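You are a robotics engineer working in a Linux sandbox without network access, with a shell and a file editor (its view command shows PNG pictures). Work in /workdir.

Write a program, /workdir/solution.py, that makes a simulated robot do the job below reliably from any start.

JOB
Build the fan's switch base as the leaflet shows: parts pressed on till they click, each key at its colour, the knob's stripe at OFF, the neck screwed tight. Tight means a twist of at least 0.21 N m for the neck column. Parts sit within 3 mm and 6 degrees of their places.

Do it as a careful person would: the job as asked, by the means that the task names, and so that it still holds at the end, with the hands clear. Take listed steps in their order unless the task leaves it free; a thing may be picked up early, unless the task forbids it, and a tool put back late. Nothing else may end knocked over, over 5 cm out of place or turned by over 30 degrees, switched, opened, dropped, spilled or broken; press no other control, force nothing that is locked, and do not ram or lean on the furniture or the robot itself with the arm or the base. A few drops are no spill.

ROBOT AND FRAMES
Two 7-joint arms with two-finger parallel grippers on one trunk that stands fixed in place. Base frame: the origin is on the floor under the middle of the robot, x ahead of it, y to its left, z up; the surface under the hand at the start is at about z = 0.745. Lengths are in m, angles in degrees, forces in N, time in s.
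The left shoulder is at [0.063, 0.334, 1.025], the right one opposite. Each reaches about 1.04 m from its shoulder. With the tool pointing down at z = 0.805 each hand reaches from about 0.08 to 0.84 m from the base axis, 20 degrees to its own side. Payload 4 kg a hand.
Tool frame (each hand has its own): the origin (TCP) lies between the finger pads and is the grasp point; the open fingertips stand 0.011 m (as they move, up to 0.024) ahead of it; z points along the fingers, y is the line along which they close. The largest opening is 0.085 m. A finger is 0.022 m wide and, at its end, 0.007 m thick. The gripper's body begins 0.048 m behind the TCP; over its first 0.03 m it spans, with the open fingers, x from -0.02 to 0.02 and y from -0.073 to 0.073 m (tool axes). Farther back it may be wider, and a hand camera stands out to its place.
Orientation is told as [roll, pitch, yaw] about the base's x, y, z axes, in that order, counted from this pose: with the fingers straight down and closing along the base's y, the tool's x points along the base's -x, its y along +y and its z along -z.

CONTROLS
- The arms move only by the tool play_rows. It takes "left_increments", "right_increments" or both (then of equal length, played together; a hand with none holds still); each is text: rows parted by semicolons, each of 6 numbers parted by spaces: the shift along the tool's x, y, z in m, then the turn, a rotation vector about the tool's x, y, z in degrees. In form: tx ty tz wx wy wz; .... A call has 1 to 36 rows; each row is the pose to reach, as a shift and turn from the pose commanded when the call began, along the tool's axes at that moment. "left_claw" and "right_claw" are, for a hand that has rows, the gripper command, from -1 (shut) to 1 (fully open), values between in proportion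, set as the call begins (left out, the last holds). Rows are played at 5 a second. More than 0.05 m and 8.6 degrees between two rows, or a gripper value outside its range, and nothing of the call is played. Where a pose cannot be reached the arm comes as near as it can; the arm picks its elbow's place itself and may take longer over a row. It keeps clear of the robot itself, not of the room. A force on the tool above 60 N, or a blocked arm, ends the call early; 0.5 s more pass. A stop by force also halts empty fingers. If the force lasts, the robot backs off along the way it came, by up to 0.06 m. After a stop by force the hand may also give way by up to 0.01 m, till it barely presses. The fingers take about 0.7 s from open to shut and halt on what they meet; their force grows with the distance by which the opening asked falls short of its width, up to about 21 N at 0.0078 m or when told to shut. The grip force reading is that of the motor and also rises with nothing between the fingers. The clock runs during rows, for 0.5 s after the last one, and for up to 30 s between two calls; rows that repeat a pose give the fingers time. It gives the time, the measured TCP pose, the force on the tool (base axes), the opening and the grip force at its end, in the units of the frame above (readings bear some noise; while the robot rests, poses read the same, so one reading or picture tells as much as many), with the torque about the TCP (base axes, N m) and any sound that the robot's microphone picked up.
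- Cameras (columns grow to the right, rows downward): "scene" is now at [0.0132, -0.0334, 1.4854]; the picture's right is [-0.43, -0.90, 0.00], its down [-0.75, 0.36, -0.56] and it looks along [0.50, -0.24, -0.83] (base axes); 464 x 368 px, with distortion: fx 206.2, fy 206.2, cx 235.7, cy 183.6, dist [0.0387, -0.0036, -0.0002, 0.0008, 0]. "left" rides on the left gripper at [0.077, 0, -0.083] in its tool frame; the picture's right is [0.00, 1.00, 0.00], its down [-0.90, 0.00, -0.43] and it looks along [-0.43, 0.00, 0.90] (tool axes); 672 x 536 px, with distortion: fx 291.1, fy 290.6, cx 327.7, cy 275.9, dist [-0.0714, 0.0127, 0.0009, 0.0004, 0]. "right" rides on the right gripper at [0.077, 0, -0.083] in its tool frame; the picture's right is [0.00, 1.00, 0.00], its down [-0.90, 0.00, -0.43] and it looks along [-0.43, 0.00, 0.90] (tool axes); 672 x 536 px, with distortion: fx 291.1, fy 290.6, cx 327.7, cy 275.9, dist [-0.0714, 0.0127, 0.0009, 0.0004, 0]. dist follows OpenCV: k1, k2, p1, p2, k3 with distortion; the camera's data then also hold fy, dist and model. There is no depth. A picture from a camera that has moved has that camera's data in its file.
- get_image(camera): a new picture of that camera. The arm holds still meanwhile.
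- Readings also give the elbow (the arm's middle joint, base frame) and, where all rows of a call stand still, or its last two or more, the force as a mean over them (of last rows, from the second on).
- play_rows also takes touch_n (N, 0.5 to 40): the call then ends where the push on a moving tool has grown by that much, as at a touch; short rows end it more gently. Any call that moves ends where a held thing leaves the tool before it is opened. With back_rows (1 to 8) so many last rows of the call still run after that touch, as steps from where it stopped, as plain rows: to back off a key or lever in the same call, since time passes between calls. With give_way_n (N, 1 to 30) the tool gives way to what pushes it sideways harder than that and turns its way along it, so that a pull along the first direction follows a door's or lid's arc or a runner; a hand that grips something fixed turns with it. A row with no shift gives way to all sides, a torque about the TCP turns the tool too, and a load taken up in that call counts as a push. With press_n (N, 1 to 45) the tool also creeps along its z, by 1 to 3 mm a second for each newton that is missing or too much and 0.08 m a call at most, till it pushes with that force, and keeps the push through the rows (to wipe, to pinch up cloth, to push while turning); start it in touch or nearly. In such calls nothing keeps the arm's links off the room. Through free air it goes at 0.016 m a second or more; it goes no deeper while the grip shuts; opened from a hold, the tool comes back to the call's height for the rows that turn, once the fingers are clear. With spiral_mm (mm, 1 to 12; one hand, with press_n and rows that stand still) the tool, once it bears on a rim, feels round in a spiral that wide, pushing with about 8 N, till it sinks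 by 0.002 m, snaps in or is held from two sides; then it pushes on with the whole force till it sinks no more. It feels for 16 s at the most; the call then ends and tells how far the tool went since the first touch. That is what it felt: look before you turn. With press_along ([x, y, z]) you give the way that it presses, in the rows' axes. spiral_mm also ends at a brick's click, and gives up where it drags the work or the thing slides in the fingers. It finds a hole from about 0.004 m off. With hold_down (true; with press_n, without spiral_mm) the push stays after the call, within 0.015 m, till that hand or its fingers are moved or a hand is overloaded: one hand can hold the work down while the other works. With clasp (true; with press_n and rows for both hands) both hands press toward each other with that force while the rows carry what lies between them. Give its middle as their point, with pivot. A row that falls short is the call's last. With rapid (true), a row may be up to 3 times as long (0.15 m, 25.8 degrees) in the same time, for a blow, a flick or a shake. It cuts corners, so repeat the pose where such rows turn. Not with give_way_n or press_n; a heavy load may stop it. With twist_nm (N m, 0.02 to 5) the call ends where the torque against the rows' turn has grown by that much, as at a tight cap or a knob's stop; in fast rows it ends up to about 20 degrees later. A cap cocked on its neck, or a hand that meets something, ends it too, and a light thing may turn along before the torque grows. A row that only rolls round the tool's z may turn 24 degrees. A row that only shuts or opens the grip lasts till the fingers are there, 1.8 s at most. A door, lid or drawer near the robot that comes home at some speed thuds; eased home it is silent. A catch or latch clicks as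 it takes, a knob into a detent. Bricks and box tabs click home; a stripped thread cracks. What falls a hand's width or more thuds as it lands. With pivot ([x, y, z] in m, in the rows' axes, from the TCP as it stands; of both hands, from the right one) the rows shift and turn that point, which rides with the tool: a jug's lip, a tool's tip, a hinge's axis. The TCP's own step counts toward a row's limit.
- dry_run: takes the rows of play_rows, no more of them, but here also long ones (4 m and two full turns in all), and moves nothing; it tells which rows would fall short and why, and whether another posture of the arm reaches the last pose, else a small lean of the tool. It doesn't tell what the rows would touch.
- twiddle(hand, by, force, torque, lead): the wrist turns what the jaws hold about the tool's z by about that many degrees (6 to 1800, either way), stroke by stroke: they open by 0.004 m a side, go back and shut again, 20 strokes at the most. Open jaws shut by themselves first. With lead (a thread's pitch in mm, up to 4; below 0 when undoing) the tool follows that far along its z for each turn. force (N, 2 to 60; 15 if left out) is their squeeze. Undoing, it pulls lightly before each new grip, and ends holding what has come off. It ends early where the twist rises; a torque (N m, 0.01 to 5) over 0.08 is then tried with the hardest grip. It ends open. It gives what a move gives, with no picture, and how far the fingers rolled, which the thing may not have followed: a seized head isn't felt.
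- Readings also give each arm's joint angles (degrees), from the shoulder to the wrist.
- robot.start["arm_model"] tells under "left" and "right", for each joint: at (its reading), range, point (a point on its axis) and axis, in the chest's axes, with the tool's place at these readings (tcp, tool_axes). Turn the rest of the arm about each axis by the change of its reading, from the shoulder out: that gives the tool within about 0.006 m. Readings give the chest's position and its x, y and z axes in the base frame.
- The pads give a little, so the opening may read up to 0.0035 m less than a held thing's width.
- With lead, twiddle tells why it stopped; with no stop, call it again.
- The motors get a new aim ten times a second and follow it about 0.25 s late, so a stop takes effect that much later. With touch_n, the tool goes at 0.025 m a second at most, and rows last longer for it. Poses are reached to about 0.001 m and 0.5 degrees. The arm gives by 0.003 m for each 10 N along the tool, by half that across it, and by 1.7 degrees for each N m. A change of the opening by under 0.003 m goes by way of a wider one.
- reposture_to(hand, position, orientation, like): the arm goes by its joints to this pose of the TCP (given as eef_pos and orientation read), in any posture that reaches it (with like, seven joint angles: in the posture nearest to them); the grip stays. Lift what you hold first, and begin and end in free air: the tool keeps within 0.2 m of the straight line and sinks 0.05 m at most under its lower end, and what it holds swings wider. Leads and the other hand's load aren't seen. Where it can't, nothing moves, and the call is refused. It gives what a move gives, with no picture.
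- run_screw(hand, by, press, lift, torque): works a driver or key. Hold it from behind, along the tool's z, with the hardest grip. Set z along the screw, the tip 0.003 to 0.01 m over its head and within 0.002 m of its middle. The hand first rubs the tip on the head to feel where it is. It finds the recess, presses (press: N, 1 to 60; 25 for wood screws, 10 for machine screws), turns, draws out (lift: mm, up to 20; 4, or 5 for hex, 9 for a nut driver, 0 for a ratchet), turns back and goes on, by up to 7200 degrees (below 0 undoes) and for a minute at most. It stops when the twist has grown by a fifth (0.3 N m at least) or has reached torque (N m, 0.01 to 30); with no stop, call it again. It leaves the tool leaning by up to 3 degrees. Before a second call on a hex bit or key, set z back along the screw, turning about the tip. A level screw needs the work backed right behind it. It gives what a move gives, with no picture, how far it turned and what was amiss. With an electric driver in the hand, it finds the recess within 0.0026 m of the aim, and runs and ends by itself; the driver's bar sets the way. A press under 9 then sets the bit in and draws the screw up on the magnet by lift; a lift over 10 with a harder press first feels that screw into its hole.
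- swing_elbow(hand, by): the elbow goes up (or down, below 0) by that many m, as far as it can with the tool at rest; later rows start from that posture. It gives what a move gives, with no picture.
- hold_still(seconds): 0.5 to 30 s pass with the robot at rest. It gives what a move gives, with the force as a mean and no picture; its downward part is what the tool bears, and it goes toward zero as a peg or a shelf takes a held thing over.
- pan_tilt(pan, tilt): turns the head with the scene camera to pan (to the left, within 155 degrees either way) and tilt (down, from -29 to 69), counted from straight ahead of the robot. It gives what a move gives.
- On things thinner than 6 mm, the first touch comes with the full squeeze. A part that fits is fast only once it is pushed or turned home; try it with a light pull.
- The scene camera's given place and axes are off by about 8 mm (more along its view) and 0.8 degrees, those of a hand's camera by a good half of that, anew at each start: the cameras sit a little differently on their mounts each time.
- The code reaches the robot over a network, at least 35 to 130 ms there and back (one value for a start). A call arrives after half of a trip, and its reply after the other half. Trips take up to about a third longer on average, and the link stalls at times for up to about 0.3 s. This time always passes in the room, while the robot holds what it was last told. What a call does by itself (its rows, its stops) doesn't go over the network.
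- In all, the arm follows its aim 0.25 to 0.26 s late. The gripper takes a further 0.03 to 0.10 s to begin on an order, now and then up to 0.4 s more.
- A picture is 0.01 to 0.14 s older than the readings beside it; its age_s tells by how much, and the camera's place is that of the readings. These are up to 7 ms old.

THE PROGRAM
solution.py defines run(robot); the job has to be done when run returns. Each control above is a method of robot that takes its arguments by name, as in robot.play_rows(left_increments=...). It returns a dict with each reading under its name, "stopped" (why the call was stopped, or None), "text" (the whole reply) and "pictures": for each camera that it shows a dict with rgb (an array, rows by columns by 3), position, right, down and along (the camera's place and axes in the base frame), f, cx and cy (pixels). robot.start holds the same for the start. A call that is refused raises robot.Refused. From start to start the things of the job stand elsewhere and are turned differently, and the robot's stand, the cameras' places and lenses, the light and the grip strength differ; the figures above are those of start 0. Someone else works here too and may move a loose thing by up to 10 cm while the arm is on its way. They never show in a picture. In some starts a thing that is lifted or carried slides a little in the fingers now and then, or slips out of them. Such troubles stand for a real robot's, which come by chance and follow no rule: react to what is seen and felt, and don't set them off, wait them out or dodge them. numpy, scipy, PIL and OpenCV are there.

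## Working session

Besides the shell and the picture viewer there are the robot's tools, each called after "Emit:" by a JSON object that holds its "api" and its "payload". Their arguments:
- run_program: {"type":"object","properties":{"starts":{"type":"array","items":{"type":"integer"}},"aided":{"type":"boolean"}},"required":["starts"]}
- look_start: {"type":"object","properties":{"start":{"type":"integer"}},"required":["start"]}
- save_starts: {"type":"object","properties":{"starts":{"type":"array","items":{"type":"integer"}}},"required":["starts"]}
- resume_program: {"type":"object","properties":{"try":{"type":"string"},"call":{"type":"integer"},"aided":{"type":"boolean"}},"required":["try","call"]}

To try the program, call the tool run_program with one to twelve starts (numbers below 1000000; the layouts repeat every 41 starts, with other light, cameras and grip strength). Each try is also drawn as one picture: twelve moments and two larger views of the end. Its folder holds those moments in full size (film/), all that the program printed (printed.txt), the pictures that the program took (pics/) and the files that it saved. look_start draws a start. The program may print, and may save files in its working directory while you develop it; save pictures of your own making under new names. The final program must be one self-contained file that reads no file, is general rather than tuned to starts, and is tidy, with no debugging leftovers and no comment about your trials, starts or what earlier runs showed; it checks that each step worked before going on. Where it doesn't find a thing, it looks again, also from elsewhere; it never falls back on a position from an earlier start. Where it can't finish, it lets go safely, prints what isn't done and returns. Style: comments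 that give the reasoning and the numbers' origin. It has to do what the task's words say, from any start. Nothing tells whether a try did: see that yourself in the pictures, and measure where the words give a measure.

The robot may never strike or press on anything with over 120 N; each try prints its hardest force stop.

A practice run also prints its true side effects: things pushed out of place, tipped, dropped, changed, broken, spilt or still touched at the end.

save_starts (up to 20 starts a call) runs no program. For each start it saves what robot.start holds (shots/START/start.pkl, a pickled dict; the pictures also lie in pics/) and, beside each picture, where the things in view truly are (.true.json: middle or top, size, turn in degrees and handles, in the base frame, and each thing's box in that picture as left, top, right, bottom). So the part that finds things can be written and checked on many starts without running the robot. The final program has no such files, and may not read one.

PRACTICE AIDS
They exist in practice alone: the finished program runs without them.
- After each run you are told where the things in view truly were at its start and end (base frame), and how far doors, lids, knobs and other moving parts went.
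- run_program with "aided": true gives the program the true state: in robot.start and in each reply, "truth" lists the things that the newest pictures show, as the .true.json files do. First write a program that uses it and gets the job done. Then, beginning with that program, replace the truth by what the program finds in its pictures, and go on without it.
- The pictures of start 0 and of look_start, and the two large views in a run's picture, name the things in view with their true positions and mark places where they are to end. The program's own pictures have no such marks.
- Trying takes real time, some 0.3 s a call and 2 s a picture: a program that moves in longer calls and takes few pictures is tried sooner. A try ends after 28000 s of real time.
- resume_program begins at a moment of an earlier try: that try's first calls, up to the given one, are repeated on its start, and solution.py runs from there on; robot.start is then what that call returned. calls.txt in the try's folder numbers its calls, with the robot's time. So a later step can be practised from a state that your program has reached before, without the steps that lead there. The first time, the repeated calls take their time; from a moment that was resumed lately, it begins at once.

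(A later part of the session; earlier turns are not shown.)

Emit:
{"api": "run_program", "payload": {"starts": [7,9,11,12,13,16,20,22,25,26,30,31], "aided": true}}

```text
start 7: the program ran to its end; ended at 36 s after 22 calls; force stops 0; side effects: none; picture: runs/017_start7/film.png
truly, at the start (base frame, m): iron ballast weight middle [0.476, -0.27, 0.765], turned 1.0 degrees; top panel middle [0.661, -0.495, 0.764], turned -90.0 degrees; capacitor middle [0.728, 0.026, 0.766], turned 138.0 degrees; key switch block middle [0.638, 0.061, 0.774], turned -85.0 degrees; clockwork timer middle [0.832, -0.014, 0.765], turned 62.0 degrees; neck column middle [0.576, 0.151, 0.763], turned -179.0 degrees; speed key middle [0.54, -0.543, 0.761], turned -135.0 degrees; speed key middle [0.466, -0.458, 0.758], turned 85.0 degrees; speed key middle [0.373, -0.455, 0.752], turned -139.0 degrees; speed key middle [0.523, -0.475, 0.761], turned -90.0 degrees; timer knob middle [0.62, -0.151, 0.762], turned -13.0 degrees; lamp lens middle [0.666, -0.063, 0.761], turned 60.0 degrees; desk fan foot middle [0.613, -0.28, 0.785], turned -90.0 degrees; switch parts board middle [0.613, -0.28, 0.749], turned -90.0 degrees
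truly, at the end (base frame, m): iron ballast weight middle [0.476, -0.27, 0.765], turned 1.0 degrees; top panel middle [0.661, -0.495, 0.764], turned -90.0 degrees; capacitor middle [0.728, 0.026, 0.766], turned 138.0 degrees; key switch block middle [0.638, 0.061, 0.774], turned -85.0 degrees; clockwork timer middle [0.832, -0.014, 0.765], turned 62.0 degrees; neck column middle [0.576, 0.151, 0.763], turned -179.0 degrees; speed key middle [0.54, -0.543, 0.761], turned -135.0 degrees; speed key middle [0.466, -0.458, 0.758], turned 85.0 degrees; speed key middle [0.373, -0.455, 0.752], turned -139.0 degrees; speed key middle [0.523, -0.475, 0.761], turned -90.0 degrees; timer knob middle [0.62, -0.151, 0.762], turned -13.0 degrees; lamp lens middle [0.666, -0.063, 0.761], turned 60.0 degrees; desk fan foot middle [0.613, -0.28, 0.785], turned -90.0 degrees; switch parts board middle [0.613, -0.28, 0.749], turned -90.0 degrees; switch base leaflet middle [0.879, -0.281, 0.878], turned -92.0 degrees; yellow t-shirt middle [0.561, 0.258, 0.777], its own corners (two of the hem, then the upper outer ends) [[0.54, 0.315, 0.746], [0.587, 0.265, 0.746], [0.552, 0.156, 0.748], [0.525, 0.23, 0.746]], the middle of its top edge [0.528, 0.244, 0.804], 17% lying open

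start 9: the program ran to its end; ended at 42 s after 23 calls; force stops 0; side effects: none; picture: runs/017_start9/film.png
truly, at the start (base frame, m): iron ballast weight middle [0.735, -0.071, 0.765], turned -8.0 degrees; top panel middle [0.761, -0.495, 0.764], turned -90.0 degrees; capacitor middle [0.758, 0.09, 0.763], turned -65.0 degrees; key switch block middle [0.582, 0.002, 0.774], turned 72.0 degrees; clockwork timer middle [0.984, -0.013, 0.765], turned 111.0 degrees; neck column middle [0.643, -0.034, 0.796], turned -161.0 degrees; speed key middle [0.592, -0.557, 0.761], turned 45.0 degrees; speed key middle [0.47, -0.386, 0.752], turned -140.0 degrees; speed key middle [0.499, -0.578, 0.752], turned 178.0 degrees; speed key middle [0.499, -0.441, 0.752], turned -23.0 degrees; timer knob middle [0.593, -0.201, 0.762], turned 89.0 degrees; lamp lens middle [0.676, -0.139, 0.761], turned 1.0 degrees; yellow t-shirt middle [0.661, 0.258, 0.777], its own corners (two of the hem, then the upper outer ends) [[0.64, 0.315, 0.746], [0.687, 0.265, 0.746], [0.651, 0.152, 0.749], [0.625, 0.23, 0.746]], the middle of its top edge [0.628, 0.243, 0.804], 18% lying open
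truly, at the end (base frame, m): iron ballast weight middle [0.735, -0.071, 0.765], turned -8.0 degrees; top panel middle [0.761, -0.495, 0.764], turned -90.0 degrees; capacitor middle [0.758, 0.09, 0.763], turned -65.0 degrees; key switch block middle [0.582, 0.002, 0.774], turned 72.0 degrees; clockwork timer middle [0.984, -0.013, 0.765], turned 111.0 degrees; neck column middle [0.643, -0.034, 0.796], turned -161.0 degrees; speed key middle [0.592, -0.557, 0.761], turned 45.0 degrees; speed key middle [0.47, -0.386, 0.752], turned -140.0 degrees; speed key middle [0.499, -0.578, 0.752], turned 178.0 degrees; speed key middle [0.499, -0.441, 0.752], turned -23.0 degrees; timer knob middle [0.593, -0.201, 0.762], turned 89.0 degrees; lamp lens middle [0.676, -0.139, 0.761], turned 1.0 degrees; desk fan foot middle [0.713, -0.28, 0.785], turned -90.0 degrees; switch parts board middle [0.713, -0.28, 0.749], turned -90.0 degrees; switch base leaflet middle [0.972, -0.297, 0.878], turned -89.0 degrees

start 11: the program ran to its end; ended at 35 s after 22 calls; force stops 0; side effects: none; picture: runs/017_start11/film.png
truly, at the start (base frame, m): iron ballast weight middle [0.43, -0.039, 0.756], turned 154.0 degrees; top panel middle [0.661, -0.495, 0.764], turned -90.0 degrees; capacitor middle [0.78, -0.009, 0.757], turned -117.0 degrees; key switch block middle [0.649, -0.152, 0.774], turned 2.0 degrees; clockwork timer middle [0.375, -0.209, 0.765], turned -31.0 degrees; neck column middle [0.418, -0.254, 0.76], turned 111.0 degrees; speed key middle [0.459, -0.499, 0.756], turned 173.0 degrees; speed key middle [0.45, -0.371, 0.752], turned 45.0 degrees; speed key middle [0.584, -0.614, 0.761], turned 116.0 degrees; speed key middle [0.539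, -0.481, 0.761], turned 151.0 degrees; timer knob middle [0.606, -0.029, 0.762], turned -73.0 degrees; lamp lens middle [0.427, -0.292, 0.752], turned -177.0 degrees; yellow t-shirt middle [0.561, 0.258, 0.777], its own corners (two of the hem, then the upper outer ends) [[0.54, 0.315, 0.746], [0.587, 0.265, 0.746], [0.551, 0.152, 0.749], [0.525, 0.23, 0.746]], the middle of its top edge [0.528, 0.243, 0.804], 18% lying open; desk fan foot middle [0.613, -0.28, 0.785], turned -90.0 degrees; switch parts board middle [0.613, -0.28, 0.749], turned -90.0 degrees
truly, at the end (base frame, m): iron ballast weight middle [0.43, -0.039, 0.756], turned 154.0 degrees; top panel middle [0.661, -0.495, 0.764], turned -90.0 degrees; capacitor middle [0.78, -0.009, 0.757], turned -117.0 degrees; key switch block middle [0.649, -0.152, 0.774], turned 2.0 degrees; clockwork timer middle [0.375, -0.209, 0.765], turned -31.0 degrees; neck column middle [0.418, -0.254, 0.76], turned 111.0 degrees; speed key middle [0.459, -0.499, 0.756], turned 173.0 degrees; speed key middle [0.45, -0.371, 0.752], turned 45.0 degrees; speed key middle [0.584, -0.614, 0.761], turned 116.0 degrees; speed key middle [0.539, -0.481, 0.761], turned 151.0 degrees; timer knob middle [0.606, -0.029, 0.762], turned -73.0 degrees; lamp lens middle [0.427, -0.292, 0.752], turned -177.0 degrees; desk fan foot middle [0.613, -0.28, 0.785], turned -90.0 degrees; switch parts board middle [0.613, -0.28, 0.749], turned -90.0 degrees; switch base leaflet middle [0.878, -0.272, 0.878], turned -92.0 degrees; yellow t-shirt middle [0.561, 0.258, 0.777], its own corners (two of the hem, then the upper outer ends) [[0.54, 0.315, 0.746], [0.587, 0.265, 0.746], [0.551, 0.152, 0.749], [0.525, 0.23, 0.746]], the middle of its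 top edge [0.528, 0.243, 0.804], 18% lying open

start 12: the program ran to its end; ended at 31 s after 22 calls; force stops 0; side effects: none; picture: runs/017_start12/film.png
truly, at the start (base frame, m): iron ballast weight middle [0.519, -0.104, 0.756], turned -27.0 degrees; top panel middle [0.761, -0.495, 0.764], turned -90.0 degrees; capacitor middle [0.913, 0.064, 0.757], turned 118.0 degrees; key switch block middle [0.622, -0.033, 0.774], turned -71.0 degrees; clockwork timer middle [0.564, -0.205, 0.773], turned 173.0 degrees; neck column middle [0.641, 0.069, 0.796], turned -146.0 degrees; speed key middle [0.575, -0.517, 0.761], turned 50.0 degrees; speed key middle [0.609, -0.422, 0.761], turned -47.0 degrees; speed key middle [0.513, -0.422, 0.752], turned -87.0 degrees; timer knob middle [0.784, -0.109, 0.762], turned -116.0 degrees; lamp lens middle [0.574, -0.267, 0.761], turned -141.0 degrees; yellow t-shirt middle [0.661, 0.258, 0.777], its own corners (two of the hem, then the upper outer ends) [[0.64, 0.315, 0.746], [0.687, 0.265, 0.746], [0.651, 0.152, 0.749], [0.625, 0.23, 0.746]], the middle of its top edge [0.628, 0.243, 0.804], 18% lying open; desk fan foot middle [0.713, -0.28, 0.785], turned -90.0 degrees
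truly, at the end (base frame, m): iron ballast weight middle [0.519, -0.104, 0.756], turned -27.0 degrees; top panel middle [0.761, -0.495, 0.764], turned -90.0 degrees; capacitor middle [0.913, 0.064, 0.757], turned 118.0 degrees; key switch block middle [0.622, -0.033, 0.774], turned -71.0 degrees; clockwork timer middle [0.564, -0.205, 0.773], turned 173.0 degrees; neck column middle [0.641, 0.069, 0.796], turned -146.0 degrees; speed key middle [0.575, -0.517, 0.761], turned 50.0 degrees; speed key middle [0.609, -0.422, 0.761], turned -47.0 degrees; speed key middle [0.773, -0.716, 0.752], turned -121.0 degrees; speed key middle [0.513, -0.422, 0.752], turned -87.0 degrees; timer knob middle [0.784, -0.109, 0.762], turned -116.0 degrees; lamp lens middle [0.574, -0.267, 0.761], turned -141.0 degrees; desk fan foot middle [0.713, -0.28, 0.785], turned -90.0 degrees; switch parts board middle [0.713, -0.28, 0.749], turned -90.0 degrees; switch base leaflet middle [0.975, -0.254, 0.878], turned -89.0 degrees

start 13: the program ran to its end; ended at 31 s after 22 calls; force stops 0; side effects: none; picture: runs/017_start13/film.png
truly, at the start (base frame, m): iron ballast weight middle [0.782, 0.005, 0.765], turned -93.0 degrees; top panel middle [0.675, -0.499, 0.764], turned -21.0 degrees; capacitor middle [0.771, -0.207, 0.766], turned 129.0 degrees; key switch block middle [0.584, 0.001, 0.774], turned -177.0 degrees; clockwork timer middle [0.647, 0.093, 0.771], turned -9.0 degrees; neck column middle [0.552, -0.257, 0.796], turned 99.0 degrees; speed key middle [0.449, -0.59, 0.752], turned -135.0 degrees; speed key middle [0.422, -0.358, 0.752], turned -59.0 degrees; speed key middle [0.576, -0.632, 0.761], turned -90.0 degrees; speed key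 middle [0.457, -0.486, 0.752], turned 76.0 degrees; timer knob middle [0.538, -0.173, 0.762], turned -142.0 degrees; lamp lens middle [0.682, -0.085, 0.761], turned -178.0 degrees; yellow t-shirt middle [0.611, 0.258, 0.777], its own corners (two of the hem, then the upper outer ends) [[0.59, 0.315, 0.746], [0.637, 0.265, 0.746], [0.601, 0.152, 0.749], [0.575, 0.23, 0.746]], the middle of its top edge [0.578, 0.243, 0.804], 18% lying open; desk fan foot middle [0.663, -0.28, 0.785], turned -90.0 degrees; switch parts board middle [0.663, -0.28, 0.749], turned -90.0 degrees
truly, at the end (base frame, m): iron ballast weight middle [0.782, 0.005, 0.765], turned -93.0 degrees; top panel middle [0.675, -0.499, 0.764], turned -21.0 degrees; capacitor middle [0.771, -0.207, 0.766], turned 129.0 degrees; key switch block middle [0.584, 0.001, 0.774], turned -177.0 degrees; clockwork timer middle [0.647, 0.093, 0.771], turned -9.0 degrees; neck column middle [0.552, -0.257, 0.796], turned 99.0 degrees; speed key middle [0.449, -0.59, 0.752], turned -135.0 degrees; speed key middle [0.422, -0.358, 0.752], turned -59.0 degrees; speed key middle [0.576, -0.632, 0.761], turned -90.0 degrees; speed key middle [0.457, -0.486, 0.752], turned 76.0 degrees; timer knob middle [0.538, -0.173, 0.762], turned -142.0 degrees; lamp lens middle [0.682, -0.085, 0.761], turned -178.0 degrees; desk fan foot middle [0.663, -0.28, 0.785], turned -90.0 degrees; switch parts board middle [0.663, -0.28, 0.749], turned -90.0 degrees; switch base leaflet middle [0.927, -0.245, 0.878], turned -92.0 degrees

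start 16: the program ran to its end; ended at 35 s after 22 calls; force stops 0; side effects: none; picture: runs/017_start16/film.png
truly, at the start (base frame, m): iron ballast weight middle [0.862, 0.034, 0.756], turned 130.0 degrees; top panel middle [0.661, -0.495, 0.764], turned -90.0 degrees; capacitor middle [0.776, -0.01, 0.751], turned -66.0 degrees; key switch block middle [0.603, -0.03, 0.774], turned -87.0 degrees; clockwork timer middle [0.479, -0.082, 0.774], turned -133.0 degrees; neck column middle [0.556, 0.069, 0.796], turned 30.0 degrees; speed key middle [0.47, -0.569, 0.76], turned -133.0 degrees; speed key middle [0.505, -0.375, 0.761], turned 12.0 degrees; speed key middle [0.489, -0.721, 0.752], turned 117.0 degrees; speed key middle [0.486, -0.472, 0.761], turned -169.0 degrees; timer knob middle [0.56, -0.148, 0.762], turned -13.0 degrees; lamp lens middle [0.419, -0.378, 0.752], turned 60.0 degrees; desk fan foot middle [0.613, -0.28, 0.785], turned -90.0 degrees; switch parts board middle [0.613, -0.28, 0.749], turned -90.0 degrees
truly, at the end (base frame, m): iron ballast weight middle [0.862, 0.034, 0.756], turned 130.0 degrees; top panel middle [0.661, -0.495, 0.764], turned -90.0 degrees; capacitor middle [0.776, -0.01, 0.751], turned -66.0 degrees; key switch block middle [0.603, -0.03, 0.774], turned -87.0 degrees; clockwork timer middle [0.479, -0.082, 0.774], turned -133.0 degrees; neck column middle [0.556, 0.069, 0.796], turned 30.0 degrees; speed key middle [0.47, -0.569, 0.76], turned -133.0 degrees; speed key middle [0.505, -0.375, 0.761], turned 12.0 degrees; speed key middle [0.489, -0.721, 0.752], turned 117.0 degrees; speed key middle [0.486, -0.472, 0.761], turned -169.0 degrees; timer knob middle [0.56, -0.148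, 0.762], turned -13.0 degrees; lamp lens middle [0.419, -0.378, 0.752], turned 60.0 degrees; desk fan foot middle [0.613, -0.28, 0.785], turned -90.0 degrees; switch parts board middle [0.613, -0.28, 0.749], turned -90.0 degrees; switch base leaflet middle [0.872, -0.277, 0.878], turned -88.0 degrees; yellow t-shirt middle [0.561, 0.258, 0.777], its own corners (two of the hem, then the upper outer ends) [[0.54, 0.315, 0.746], [0.587, 0.265, 0.746], [0.551, 0.152, 0.749], [0.525, 0.23, 0.746]], the middle of its top edge [0.528, 0.243, 0.804], 18% lying open

start 20: the program ran to its end; ended at 34 s after 22 calls; force stops 0; side effects: none; picture: runs/017_start20/film.png
truly, at the start (base frame, m): iron ballast weight middle [0.79, -0.062, 0.765], turned 107.0 degrees; top panel middle [0.753, -0.62, 0.764], turned -112.0 degrees; capacitor middle [0.558, -0.219, 0.762], turned 170.0 degrees; key switch block middle [0.506, -0.011, 0.755], turned 27.0 degrees; clockwork timer middle [0.632, -0.028, 0.774], turned 52.0 degrees; neck column middle [0.649, -0.112, 0.796], turned 46.0 degrees; speed key middle [0.476, -0.434, 0.752], turned 89.0 degrees; speed key middle [0.601, -0.354, 0.761], turned -41.0 degrees; speed key middle [0.507, -0.539, 0.752], turned 129.0 degrees; speed key middle [0.532, -0.437, 0.752], turned -65.0 degrees; timer knob middle [0.547, -0.126, 0.753], turned -118.0 degrees; lamp lens middle [0.527, -0.288, 0.752], turned 146.0 degrees; desk fan foot middle [0.713, -0.28, 0.785], turned -90.0 degrees; yellow t-shirt middle [0.661, 0.258, 0.777], its own corners (two of the hem, then the upper outer ends) [[0.64, 0.315, 0.746], [0.687, 0.265, 0.746], [0.651, 0.152, 0.749], [0.625, 0.23, 0.746]], the middle of its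 top edge [0.628, 0.243, 0.804], 18% lying open; switch parts board middle [0.713, -0.28, 0.749], turned -90.0 degrees
truly, at the end (base frame, m): iron ballast weight middle [0.79, -0.062, 0.765], turned 107.0 degrees; top panel middle [0.753, -0.62, 0.764], turned -112.0 degrees; capacitor middle [0.558, -0.219, 0.762], turned 170.0 degrees; key switch block middle [0.506, -0.011, 0.755], turned 27.0 degrees; clockwork timer middle [0.632, -0.028, 0.774], turned 52.0 degrees; neck column middle [0.649, -0.112, 0.796], turned 46.0 degrees; speed key middle [0.476, -0.434, 0.752], turned 89.0 degrees; speed key middle [0.601, -0.354, 0.761], turned -41.0 degrees; speed key middle [0.507, -0.539, 0.752], turned 129.0 degrees; speed key middle [0.532, -0.437, 0.752], turned -65.0 degrees; timer knob middle [0.547, -0.126, 0.753], turned -118.0 degrees; lamp lens middle [0.527, -0.288, 0.752], turned 146.0 degrees; desk fan foot middle [0.713, -0.28, 0.785], turned -90.0 degrees; switch parts board middle [0.713, -0.28, 0.749], turned -90.0 degrees; switch base leaflet middle [0.97, -0.169, 0.878], turned -91.0 degrees

start 22: the program ran to its end; ended at 40 s after 24 calls; force stops 0; side effects: none; picture: runs/017_start22/film.png
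truly, at the start (base frame, m): iron ballast weight middle [0.531, -0.202, 0.765], turned 155.0 degrees; top panel middle [0.711, -0.495, 0.764], turned -90.0 degrees; capacitor middle [0.932, 0.019, 0.757], turned -61.0 degrees; key switch block middle [0.688, 0.017, 0.774], turned -115.0 degrees; clockwork timer middle [0.497, 0.023, 0.765], turned 100.0 degrees; neck column middle [0.569, 0.059, 0.796], turned 177.0 degrees; speed key middle [0.529, -0.593, 0.761], turned -111.0 degrees; speed key middle [0.588, -0.428, 0.761], turned -128.0 degrees; speed key middle [0.585, -0.646, 0.759], turned -52.0 degrees; speed key middle [0.519, -0.502, 0.76], turned 30.0 degrees; timer knob middle [0.655, -0.095, 0.762], turned -17.0 degrees; lamp lens middle [0.606, -0.147, 0.761], turned 39.0 degrees; yellow t-shirt middle [0.611, 0.258, 0.777], its own corners (two of the hem, then the upper outer ends) [[0.59, 0.315, 0.746], [0.637, 0.265, 0.746], [0.601, 0.152, 0.749], [0.575, 0.23, 0.746]], the middle of its top edge [0.578, 0.243, 0.804], 18% lying open; desk fan foot middle [0.663, -0.28, 0.785], turned -90.0 degrees; switch parts board middle [0.663, -0.28, 0.749], turned -90.0 degrees
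truly, at the end (base frame, m): iron ballast weight middle [0.531, -0.202, 0.765], turned 155.0 degrees; top panel middle [0.711, -0.495, 0.764], turned -90.0 degrees; capacitor middle [0.932, 0.019, 0.757], turned -61.0 degrees; key switch block middle [0.688, 0.017, 0.774], turned -115.0 degrees; clockwork timer middle [0.497, 0.023, 0.765], turned 100.0 degrees; neck column middle [0.569, 0.059, 0.796], turned 177.0 degrees; speed key middle [0.529, -0.593, 0.761], turned -111.0 degrees; speed key middle [0.588, -0.428, 0.761], turned -128.0 degrees; speed key middle [0.585, -0.646, 0.759], turned -52.0 degrees; speed key middle [0.519, -0.502, 0.76], turned 30.0 degrees; timer knob middle [0.655, -0.095, 0.762], turned -17.0 degrees; lamp lens middle [0.606, -0.147, 0.761], turned 39.0 degrees; desk fan foot middle [0.663, -0.28, 0.785], turned -90.0 degrees; switch parts board middle [0.663, -0.28, 0.749], turned -90.0 degrees; switch base leaflet middle [0.922, -0.284, 0.878], turned -91.0 degrees

start 25: the program ran to its end; ended at 34 s after 22 calls; force stops 0; side effects: none; picture: runs/017_start25/film.png
truly, at the start (base frame, m): iron ballast weight middle [0.508, -0.071, 0.762], turned 163.0 degrees; top panel middle [0.711, -0.495, 0.764], turned -90.0 degrees; capacitor middle [0.709, -0.136, 0.766], turned -41.0 degrees; key switch block middle [0.884, 0.024, 0.765], turned -103.0 degrees; clockwork timer middle [0.615, 0.017, 0.774], turned -13.0 degrees; neck column middle [0.672, 0.143, 0.76], turned -170.0 degrees; speed key middle [0.46, -0.489, 0.752], turned 31.0 degrees; speed key middle [0.516, -0.352, 0.758], turned 171.0 degrees; speed key middle [0.546, -0.567, 0.761], turned -56.0 degrees; speed key middle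 [0.541, -0.509, 0.761], turned -170.0 degrees; timer knob middle [0.474, -0.192, 0.753], turned 110.0 degrees; lamp lens middle [0.685, 0.023, 0.761], turned -104.0 degrees; yellow t-shirt middle [0.611, 0.258, 0.777], its own corners (two of the hem, then the upper outer ends) [[0.59, 0.315, 0.746], [0.637, 0.265, 0.746], [0.602, 0.151, 0.749], [0.575, 0.23, 0.746]], the middle of its top edge [0.578, 0.243, 0.804], 18% lying open
truly, at the end (base frame, m): iron ballast weight middle [0.508, -0.071, 0.762], turned 163.0 degrees; top panel middle [0.711, -0.495, 0.764], turned -90.0 degrees; capacitor middle [0.709, -0.136, 0.766], turned -41.0 degrees; key switch block middle [0.884, 0.024, 0.765], turned -103.0 degrees; clockwork timer middle [0.615, 0.017, 0.774], turned -13.0 degrees; neck column middle [0.672, 0.143, 0.76], turned -170.0 degrees; speed key middle [0.46, -0.489, 0.752], turned 31.0 degrees; speed key middle [0.516, -0.352, 0.758], turned 171.0 degrees; speed key middle [0.546, -0.567, 0.761], turned -56.0 degrees; speed key middle [0.541, -0.509, 0.761], turned -170.0 degrees; timer knob middle [0.474, -0.192, 0.753], turned 110.0 degrees; lamp lens middle [0.685, 0.023, 0.761], turned -104.0 degrees; desk fan foot middle [0.663, -0.28, 0.785], turned -90.0 degrees; switch parts board middle [0.663, -0.28, 0.749], turned -90.0 degrees; switch base leaflet middle [0.925, -0.297, 0.878], turned -91.0 degrees

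start 26: the program ran to its end; ended at 31 s after 22 calls; force stops 0; side effects: none; picture: runs/017_start26/film.png
truly, at the start (base frame, m): iron ballast weight middle [0.561, 0.107, 0.756], turned 93.0 degrees; top panel middle [0.66, -0.551, 0.764], turned -91.0 degrees; capacitor middle [0.786, -0.026, 0.757], turned 100.0 degrees; key switch block middle [0.554, -0.017, 0.774], turned 148.0 degrees; clockwork timer middle [0.641, -0.12, 0.774], turned -103.0 degrees; neck column middle [0.442, -0.007, 0.787], turned -121.0 degrees; speed key middle [0.465, -0.546, 0.758], turned -69.0 degrees; speed key middle [0.653, -0.407, 0.761], turned 4.0 degrees; speed key middle [0.401, -0.504, 0.752], turned 77.0 degrees; speed key middle [0.507, -0.466, 0.761], turned 101.0 degrees; timer knob middle [0.493, -0.12, 0.762], turned -120.0 degrees; lamp lens middle [0.422, -0.276, 0.753], turned -82.0 degrees; desk fan foot middle [0.613, -0.28, 0.785], turned -90.0 degrees; switch parts board middle [0.613, -0.28, 0.749], turned -90.0 degrees; yellow t-shirt middle [0.561, 0.258, 0.777], its own corners (two of the hem, then the upper outer ends) [[0.54, 0.315, 0.746], [0.587, 0.265, 0.746], [0.551, 0.152, 0.749], [0.525, 0.23, 0.746]], the middle of its top edge [0.528, 0.243, 0.804], 18% lying open; switch base leaflet middle [0.871, -0.284, 0.878], turned -90.0 degrees
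truly, at the end (base frame, m): iron ballast weight middle [0.561, 0.107, 0.756], turned 93.0 degrees; top panel middle [0.66, -0.551, 0.764], turned -91.0 degrees; capacitor middle [0.786, -0.026, 0.757], turned 100.0 degrees; key switch block middle [0.554, -0.017, 0.774], turned 148.0 degrees; clockwork timer middle [0.641, -0.12, 0.774], turned -103.0 degrees; neck column middle [0.442, -0.007, 0.787], turned -121.0 degrees; speed key middle [0.465, -0.546, 0.758], turned -69.0 degrees; speed key middle [0.653, -0.407, 0.761], turned 4.0 degrees; speed key middle [0.401, -0.504, 0.752], turned 77.0 degrees; speed key middle [0.507, -0.466, 0.761], turned 101.0 degrees; timer knob middle [0.493, -0.12, 0.762], turned -120.0 degrees; lamp lens middle [0.422, -0.276, 0.753], turned -82.0 degrees; desk fan foot middle [0.613, -0.28, 0.785], turned -90.0 degrees; switch parts board middle [0.613, -0.28, 0.749], turned -90.0 degrees; switch base leaflet middle [0.871, -0.284, 0.878], turned -90.0 degrees; yellow t-shirt middle [0.561, 0.258, 0.777], its own corners (two of the hem, then the upper outer ends) [[0.54, 0.315, 0.746], [0.587, 0.265, 0.746], [0.551, 0.152, 0.749], [0.525, 0.23, 0.746]], the middle of its top edge [0.528, 0.243, 0.804], 18% lying open

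start 30: the program ran to its end; ended at 36 s after 22 calls; force stops 0; side effects: none; picture: runs/017_start30/film.png
truly, at the start (base frame, m): iron ballast weight middle [0.583, -0.202, 0.765], turned 35.0 degrees; top panel middle [0.789, -0.591, 0.763], turned 6.0 degrees; capacitor middle [0.746, 0.106, 0.751], turned -41.0 degrees; key switch block middle [0.725, -0.14, 0.774], turned 16.0 degrees; clockwork timer middle [0.961, 0.002, 0.765], turned 84.0 degrees; neck column middle [0.58, -0.01, 0.796], turned -108.0 degrees; speed key middle [0.485, -0.51, 0.752], turned 77.0 degrees; speed key middle [0.576, -0.431, 0.761], turned -7.0 degrees; speed key middle [0.607, -0.633, 0.761], turned 42.0 degrees; speed key middle [0.675, -0.461, 0.761], turned 129.0 degrees; timer knob middle [0.521, -0.126, 0.753], turned -118.0 degrees; lamp lens middle [0.75, 0.035, 0.761], turned 82.0 degrees; desk fan foot middle [0.713, -0.28, 0.785], turned -90.0 degrees; switch parts board middle [0.713, -0.28, 0.749], turned -90.0 degrees
truly, at the end (base frame, m): iron ballast weight middle [0.583, -0.202, 0.765], turned 35.0 degrees; top panel middle [0.789, -0.591, 0.763], turned 6.0 degrees; capacitor middle [0.746, 0.106, 0.751], turned -41.0 degrees; key switch block middle [0.725, -0.14, 0.774], turned 16.0 degrees; clockwork timer middle [0.961, 0.002, 0.765], turned 84.0 degrees; neck column middle [0.58, -0.01, 0.796], turned -108.0 degrees; speed key middle [0.485, -0.51, 0.752], turned 77.0 degrees; speed key middle [0.576, -0.431, 0.761], turned -7.0 degrees; speed key middle [0.607, -0.633, 0.761], turned 42.0 degrees; speed key middle [0.675, -0.461, 0.761], turned 129.0 degrees; timer knob middle [0.521, -0.126, 0.753], turned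 -118.0 degrees; lamp lens middle [0.75, 0.035, 0.761], turned 82.0 degrees; desk fan foot middle [0.713, -0.28, 0.785], turned -90.0 degrees; switch parts board middle [0.713, -0.28, 0.749], turned -90.0 degrees; switch base leaflet middle [0.963, -0.28, 0.878], turned -90.0 degrees

start 31: the program ran to its end; ended at 32 s after 22 calls; force stops 0; side effects: none; picture: runs/017_start31/film.png
truly, at the start (base frame, m): iron ballast weight middle [0.658, -0.111, 0.765], turned 30.0 degrees; top panel middle [0.711, -0.545, 0.764], turned -90.0 degrees; capacitor middle [0.79, -0.341, 0.766], turned -118.0 degrees; key switch block middle [0.498, -0.276, 0.772], turned -39.0 degrees; clockwork timer middle [0.691, -0.002, 0.774], turned 66.0 degrees; neck column middle [0.841, -0.055, 0.787], turned -141.0 degrees; speed key middle [0.505, -0.589, 0.756], turned 8.0 degrees; speed key middle [0.492, -0.45, 0.752], turned -139.0 degrees; speed key middle [0.484, -0.718, 0.752], turned -76.0 degrees; speed key middle [0.435, -0.493, 0.752], turned -61.0 degrees; timer knob middle [0.646, -0.189, 0.762], turned 49.0 degrees; lamp lens middle [0.608, -0.048, 0.761], turned 17.0 degrees; yellow t-shirt middle [0.611, 0.208, 0.777], its own corners (two of the hem, then the upper outer ends) [[0.59, 0.265, 0.746], [0.637, 0.215, 0.746], [0.601, 0.102, 0.749], [0.575, 0.18, 0.746]], the middle of its top edge [0.578, 0.193, 0.804], 18% lying open; desk fan foot middle [0.663, -0.33, 0.785], turned -90.0 degrees; switch parts board middle [0.663, -0.33, 0.749], turned -90.0 degrees
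truly, at the end (base frame, m): iron ballast weight middle [0.658, -0.111, 0.765], turned 30.0 degrees; top panel middle [0.711, -0.545, 0.764], turned -90.0 degrees; capacitor middle [0.79, -0.341, 0.766], turned -118.0 degrees; key switch block middle [0.498, -0.276, 0.772], turned -39.0 degrees; clockwork timer middle [0.691, -0.002, 0.774], turned 66.0 degrees; neck column middle [0.841, -0.055, 0.787], turned -141.0 degrees; speed key middle [0.505, -0.589, 0.756], turned 8.0 degrees; speed key middle [0.492, -0.45, 0.752], turned -139.0 degrees; speed key middle [0.484, -0.718, 0.752], turned -76.0 degrees; speed key middle [0.435, -0.493, 0.752], turned -61.0 degrees; timer knob middle [0.646, -0.189, 0.762], turned 49.0 degrees; lamp lens middle [0.608, -0.048, 0.761], turned 17.0 degrees; desk fan foot middle [0.663, -0.33, 0.785], turned -90.0 degrees; switch parts board middle [0.663, -0.33, 0.749], turned -90.0 degrees; switch base leaflet middle [0.924, -0.344, 0.878], turned -93.0 degrees
```

```bash
cd /workdir; ls runs; cat runs/*_start9/steps.txt | cut -c1-200
```

```text
002_start1
005_start0
006_start0
007_start20
007_start31
008_start23
009_start34
010_start34
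011_start34
012_start34
013_start34
014_start34
015_start34
016_start34
017_start11
017_start12
017_start13
017_start16
017_start20
017_start22
017_start25
017_start26
017_start30
017_start31
017_start7
017_start9
view       t=14.3 err [-0.1  0.3  0.2] [0.  0.2 0. ] F=[-0.7 -1.   0.2] M=[ 0.  1. -2.] w=85.1 g=0.0 {}
0.20370811382935328 -4.418819280087328 [-16.6  16.6  16.4  88.3  -4.7  75.9   5.4]
view       t=17.3 err [ 0.9 -0.8 -0. ] [0. 0. 0.] F=[-0.2 -0.4  0.3] M=[ 1.  1. -3.] w=85.1 g=0.1 {}
0.20370811382935328 1.0988421517446731 [ 7.2 16.2  0.2 88.4  0.  75.4  1. ]
view       t=19.5 err [ 1.   0.1 -0. ] [-0.1  0.1 -0.1] F=[ 0.4 -0.1 -0.9] M=[ 1.  2. -1.] w=85.1 g=0.0 {}
0.2037081138293534 6.19596488511838 [ 31.4  16.8 -15.9  88.4   4.7  75.5  -3.9]
view       t=22.6 err [-0.   0.   1.3] [ 0.2 -0.1 -0.1] F=[-0.4 -0.1  0.2] M=[ 1.  1. -2.] w=85.1 g=0.0 {}
0.15374567983074383 7.153882108884095 [ 26.9  30.1 -10.7  76.7   7.5  49.5  -4.7]
view       t=25.1 err [0.1 0.1 0.6] [0.1 0.2 0.1] F=[0.  0.2 0.1] M=[-1.  1.  2.] w=85.1 g=0.0 {}
0.15374567983074394 2.034278004363155 [ 3.5 30.2 -2.8 75.9  1.6 50.1 -0.4]
view       t=28.3 err [-0.7  0.  -0.7] [0.  0.1 0.2] F=[ 0.1  0.  -0.4] M=[-2.  1.  3.] w=85.1 g=0.0 {}
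0.15374567983074394 -2.010067286311371 [-19.7  30.3   5.1  76.1  -4.3  49.9   3.8]
view       t=32.1 err [ 0.2 -0.  -0.3] [ 0.2  0.1 -0.1] F=[ 1.2 -0.5  0.3] M=[-2. -2.  2.] w=85.1 g=0.0 {}
0.0350456774118737 -5.0520044657854735 [ -4.8  57.6   8.3  35.2 -28.6  93.1 -75.6]
view       t=35.3 err [-0.2  0.4  0.9] [-0.2  0.   0.2] F=[0.3 0.2 0.7] M=[-2. -1. -2.] w=85.1 g=0.0 {}
0.22810608977046753 -1.7888451239287917 [ 13.9  28.9   5.4  94.3   5.3  40.1 -22.8]
view       t=38.9 err [-0.8 -0.1  0. ] [0.4 0.2 0.3] F=[ 0.4 -0.1  0.8] M=[-3.  1.  0.] w=85.1 g=0.1 {}
0.011971806025793397 11.617789972191877 [ 13.6  63.1  -7.2  21.7  27.  102.8  72.3]
view       t=42.2 err [ 0.2  0.9 -0.6] [ 0.1  0.1 -0.1] F=[0.3 0.2 0. ] M=[ 1.  0. -4.] w=85.1 g=0.1 {}
0.1434430495272403 11.485287740419755 [-12.4  42.1 -15.   73.    3.2  59.1  45.1]
```

```bash
cd /workdir; ls; ls src dev runs | head -150
```

```text
dev
pics
runs
shots
solution.py
src
start0
dev:
base.py
collect.py
explore1.py
explore2.py
explore3.py
g1.py
m1.py
m2.py
m3.py
m4.py
m5.py
mfit.py
mount20.pkl
mount31.pkl
proto1.py
proto2.py
proto3.py
proto4.py
proto5.py
proto6.py
proto7.py
proto_lib.py
rec.py
s34.py
t34.py
truth.py
v.png
v1.png
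v2.png
v3.png

runs:
002_start1
005_start0
006_start0
007_start20
007_start31
008_start23
009_start34
010_start34
011_start34
012_start34
013_start34
014_start34
015_start34
016_start34
017_start11
017_start12
017_start13
017_start16
017_start20
017_start22
017_start25
017_start26
017_start30
017_start31
017_start7
017_start9

src:
00_head.py
10_geometry.py
30_view.py
50_hand.py
```

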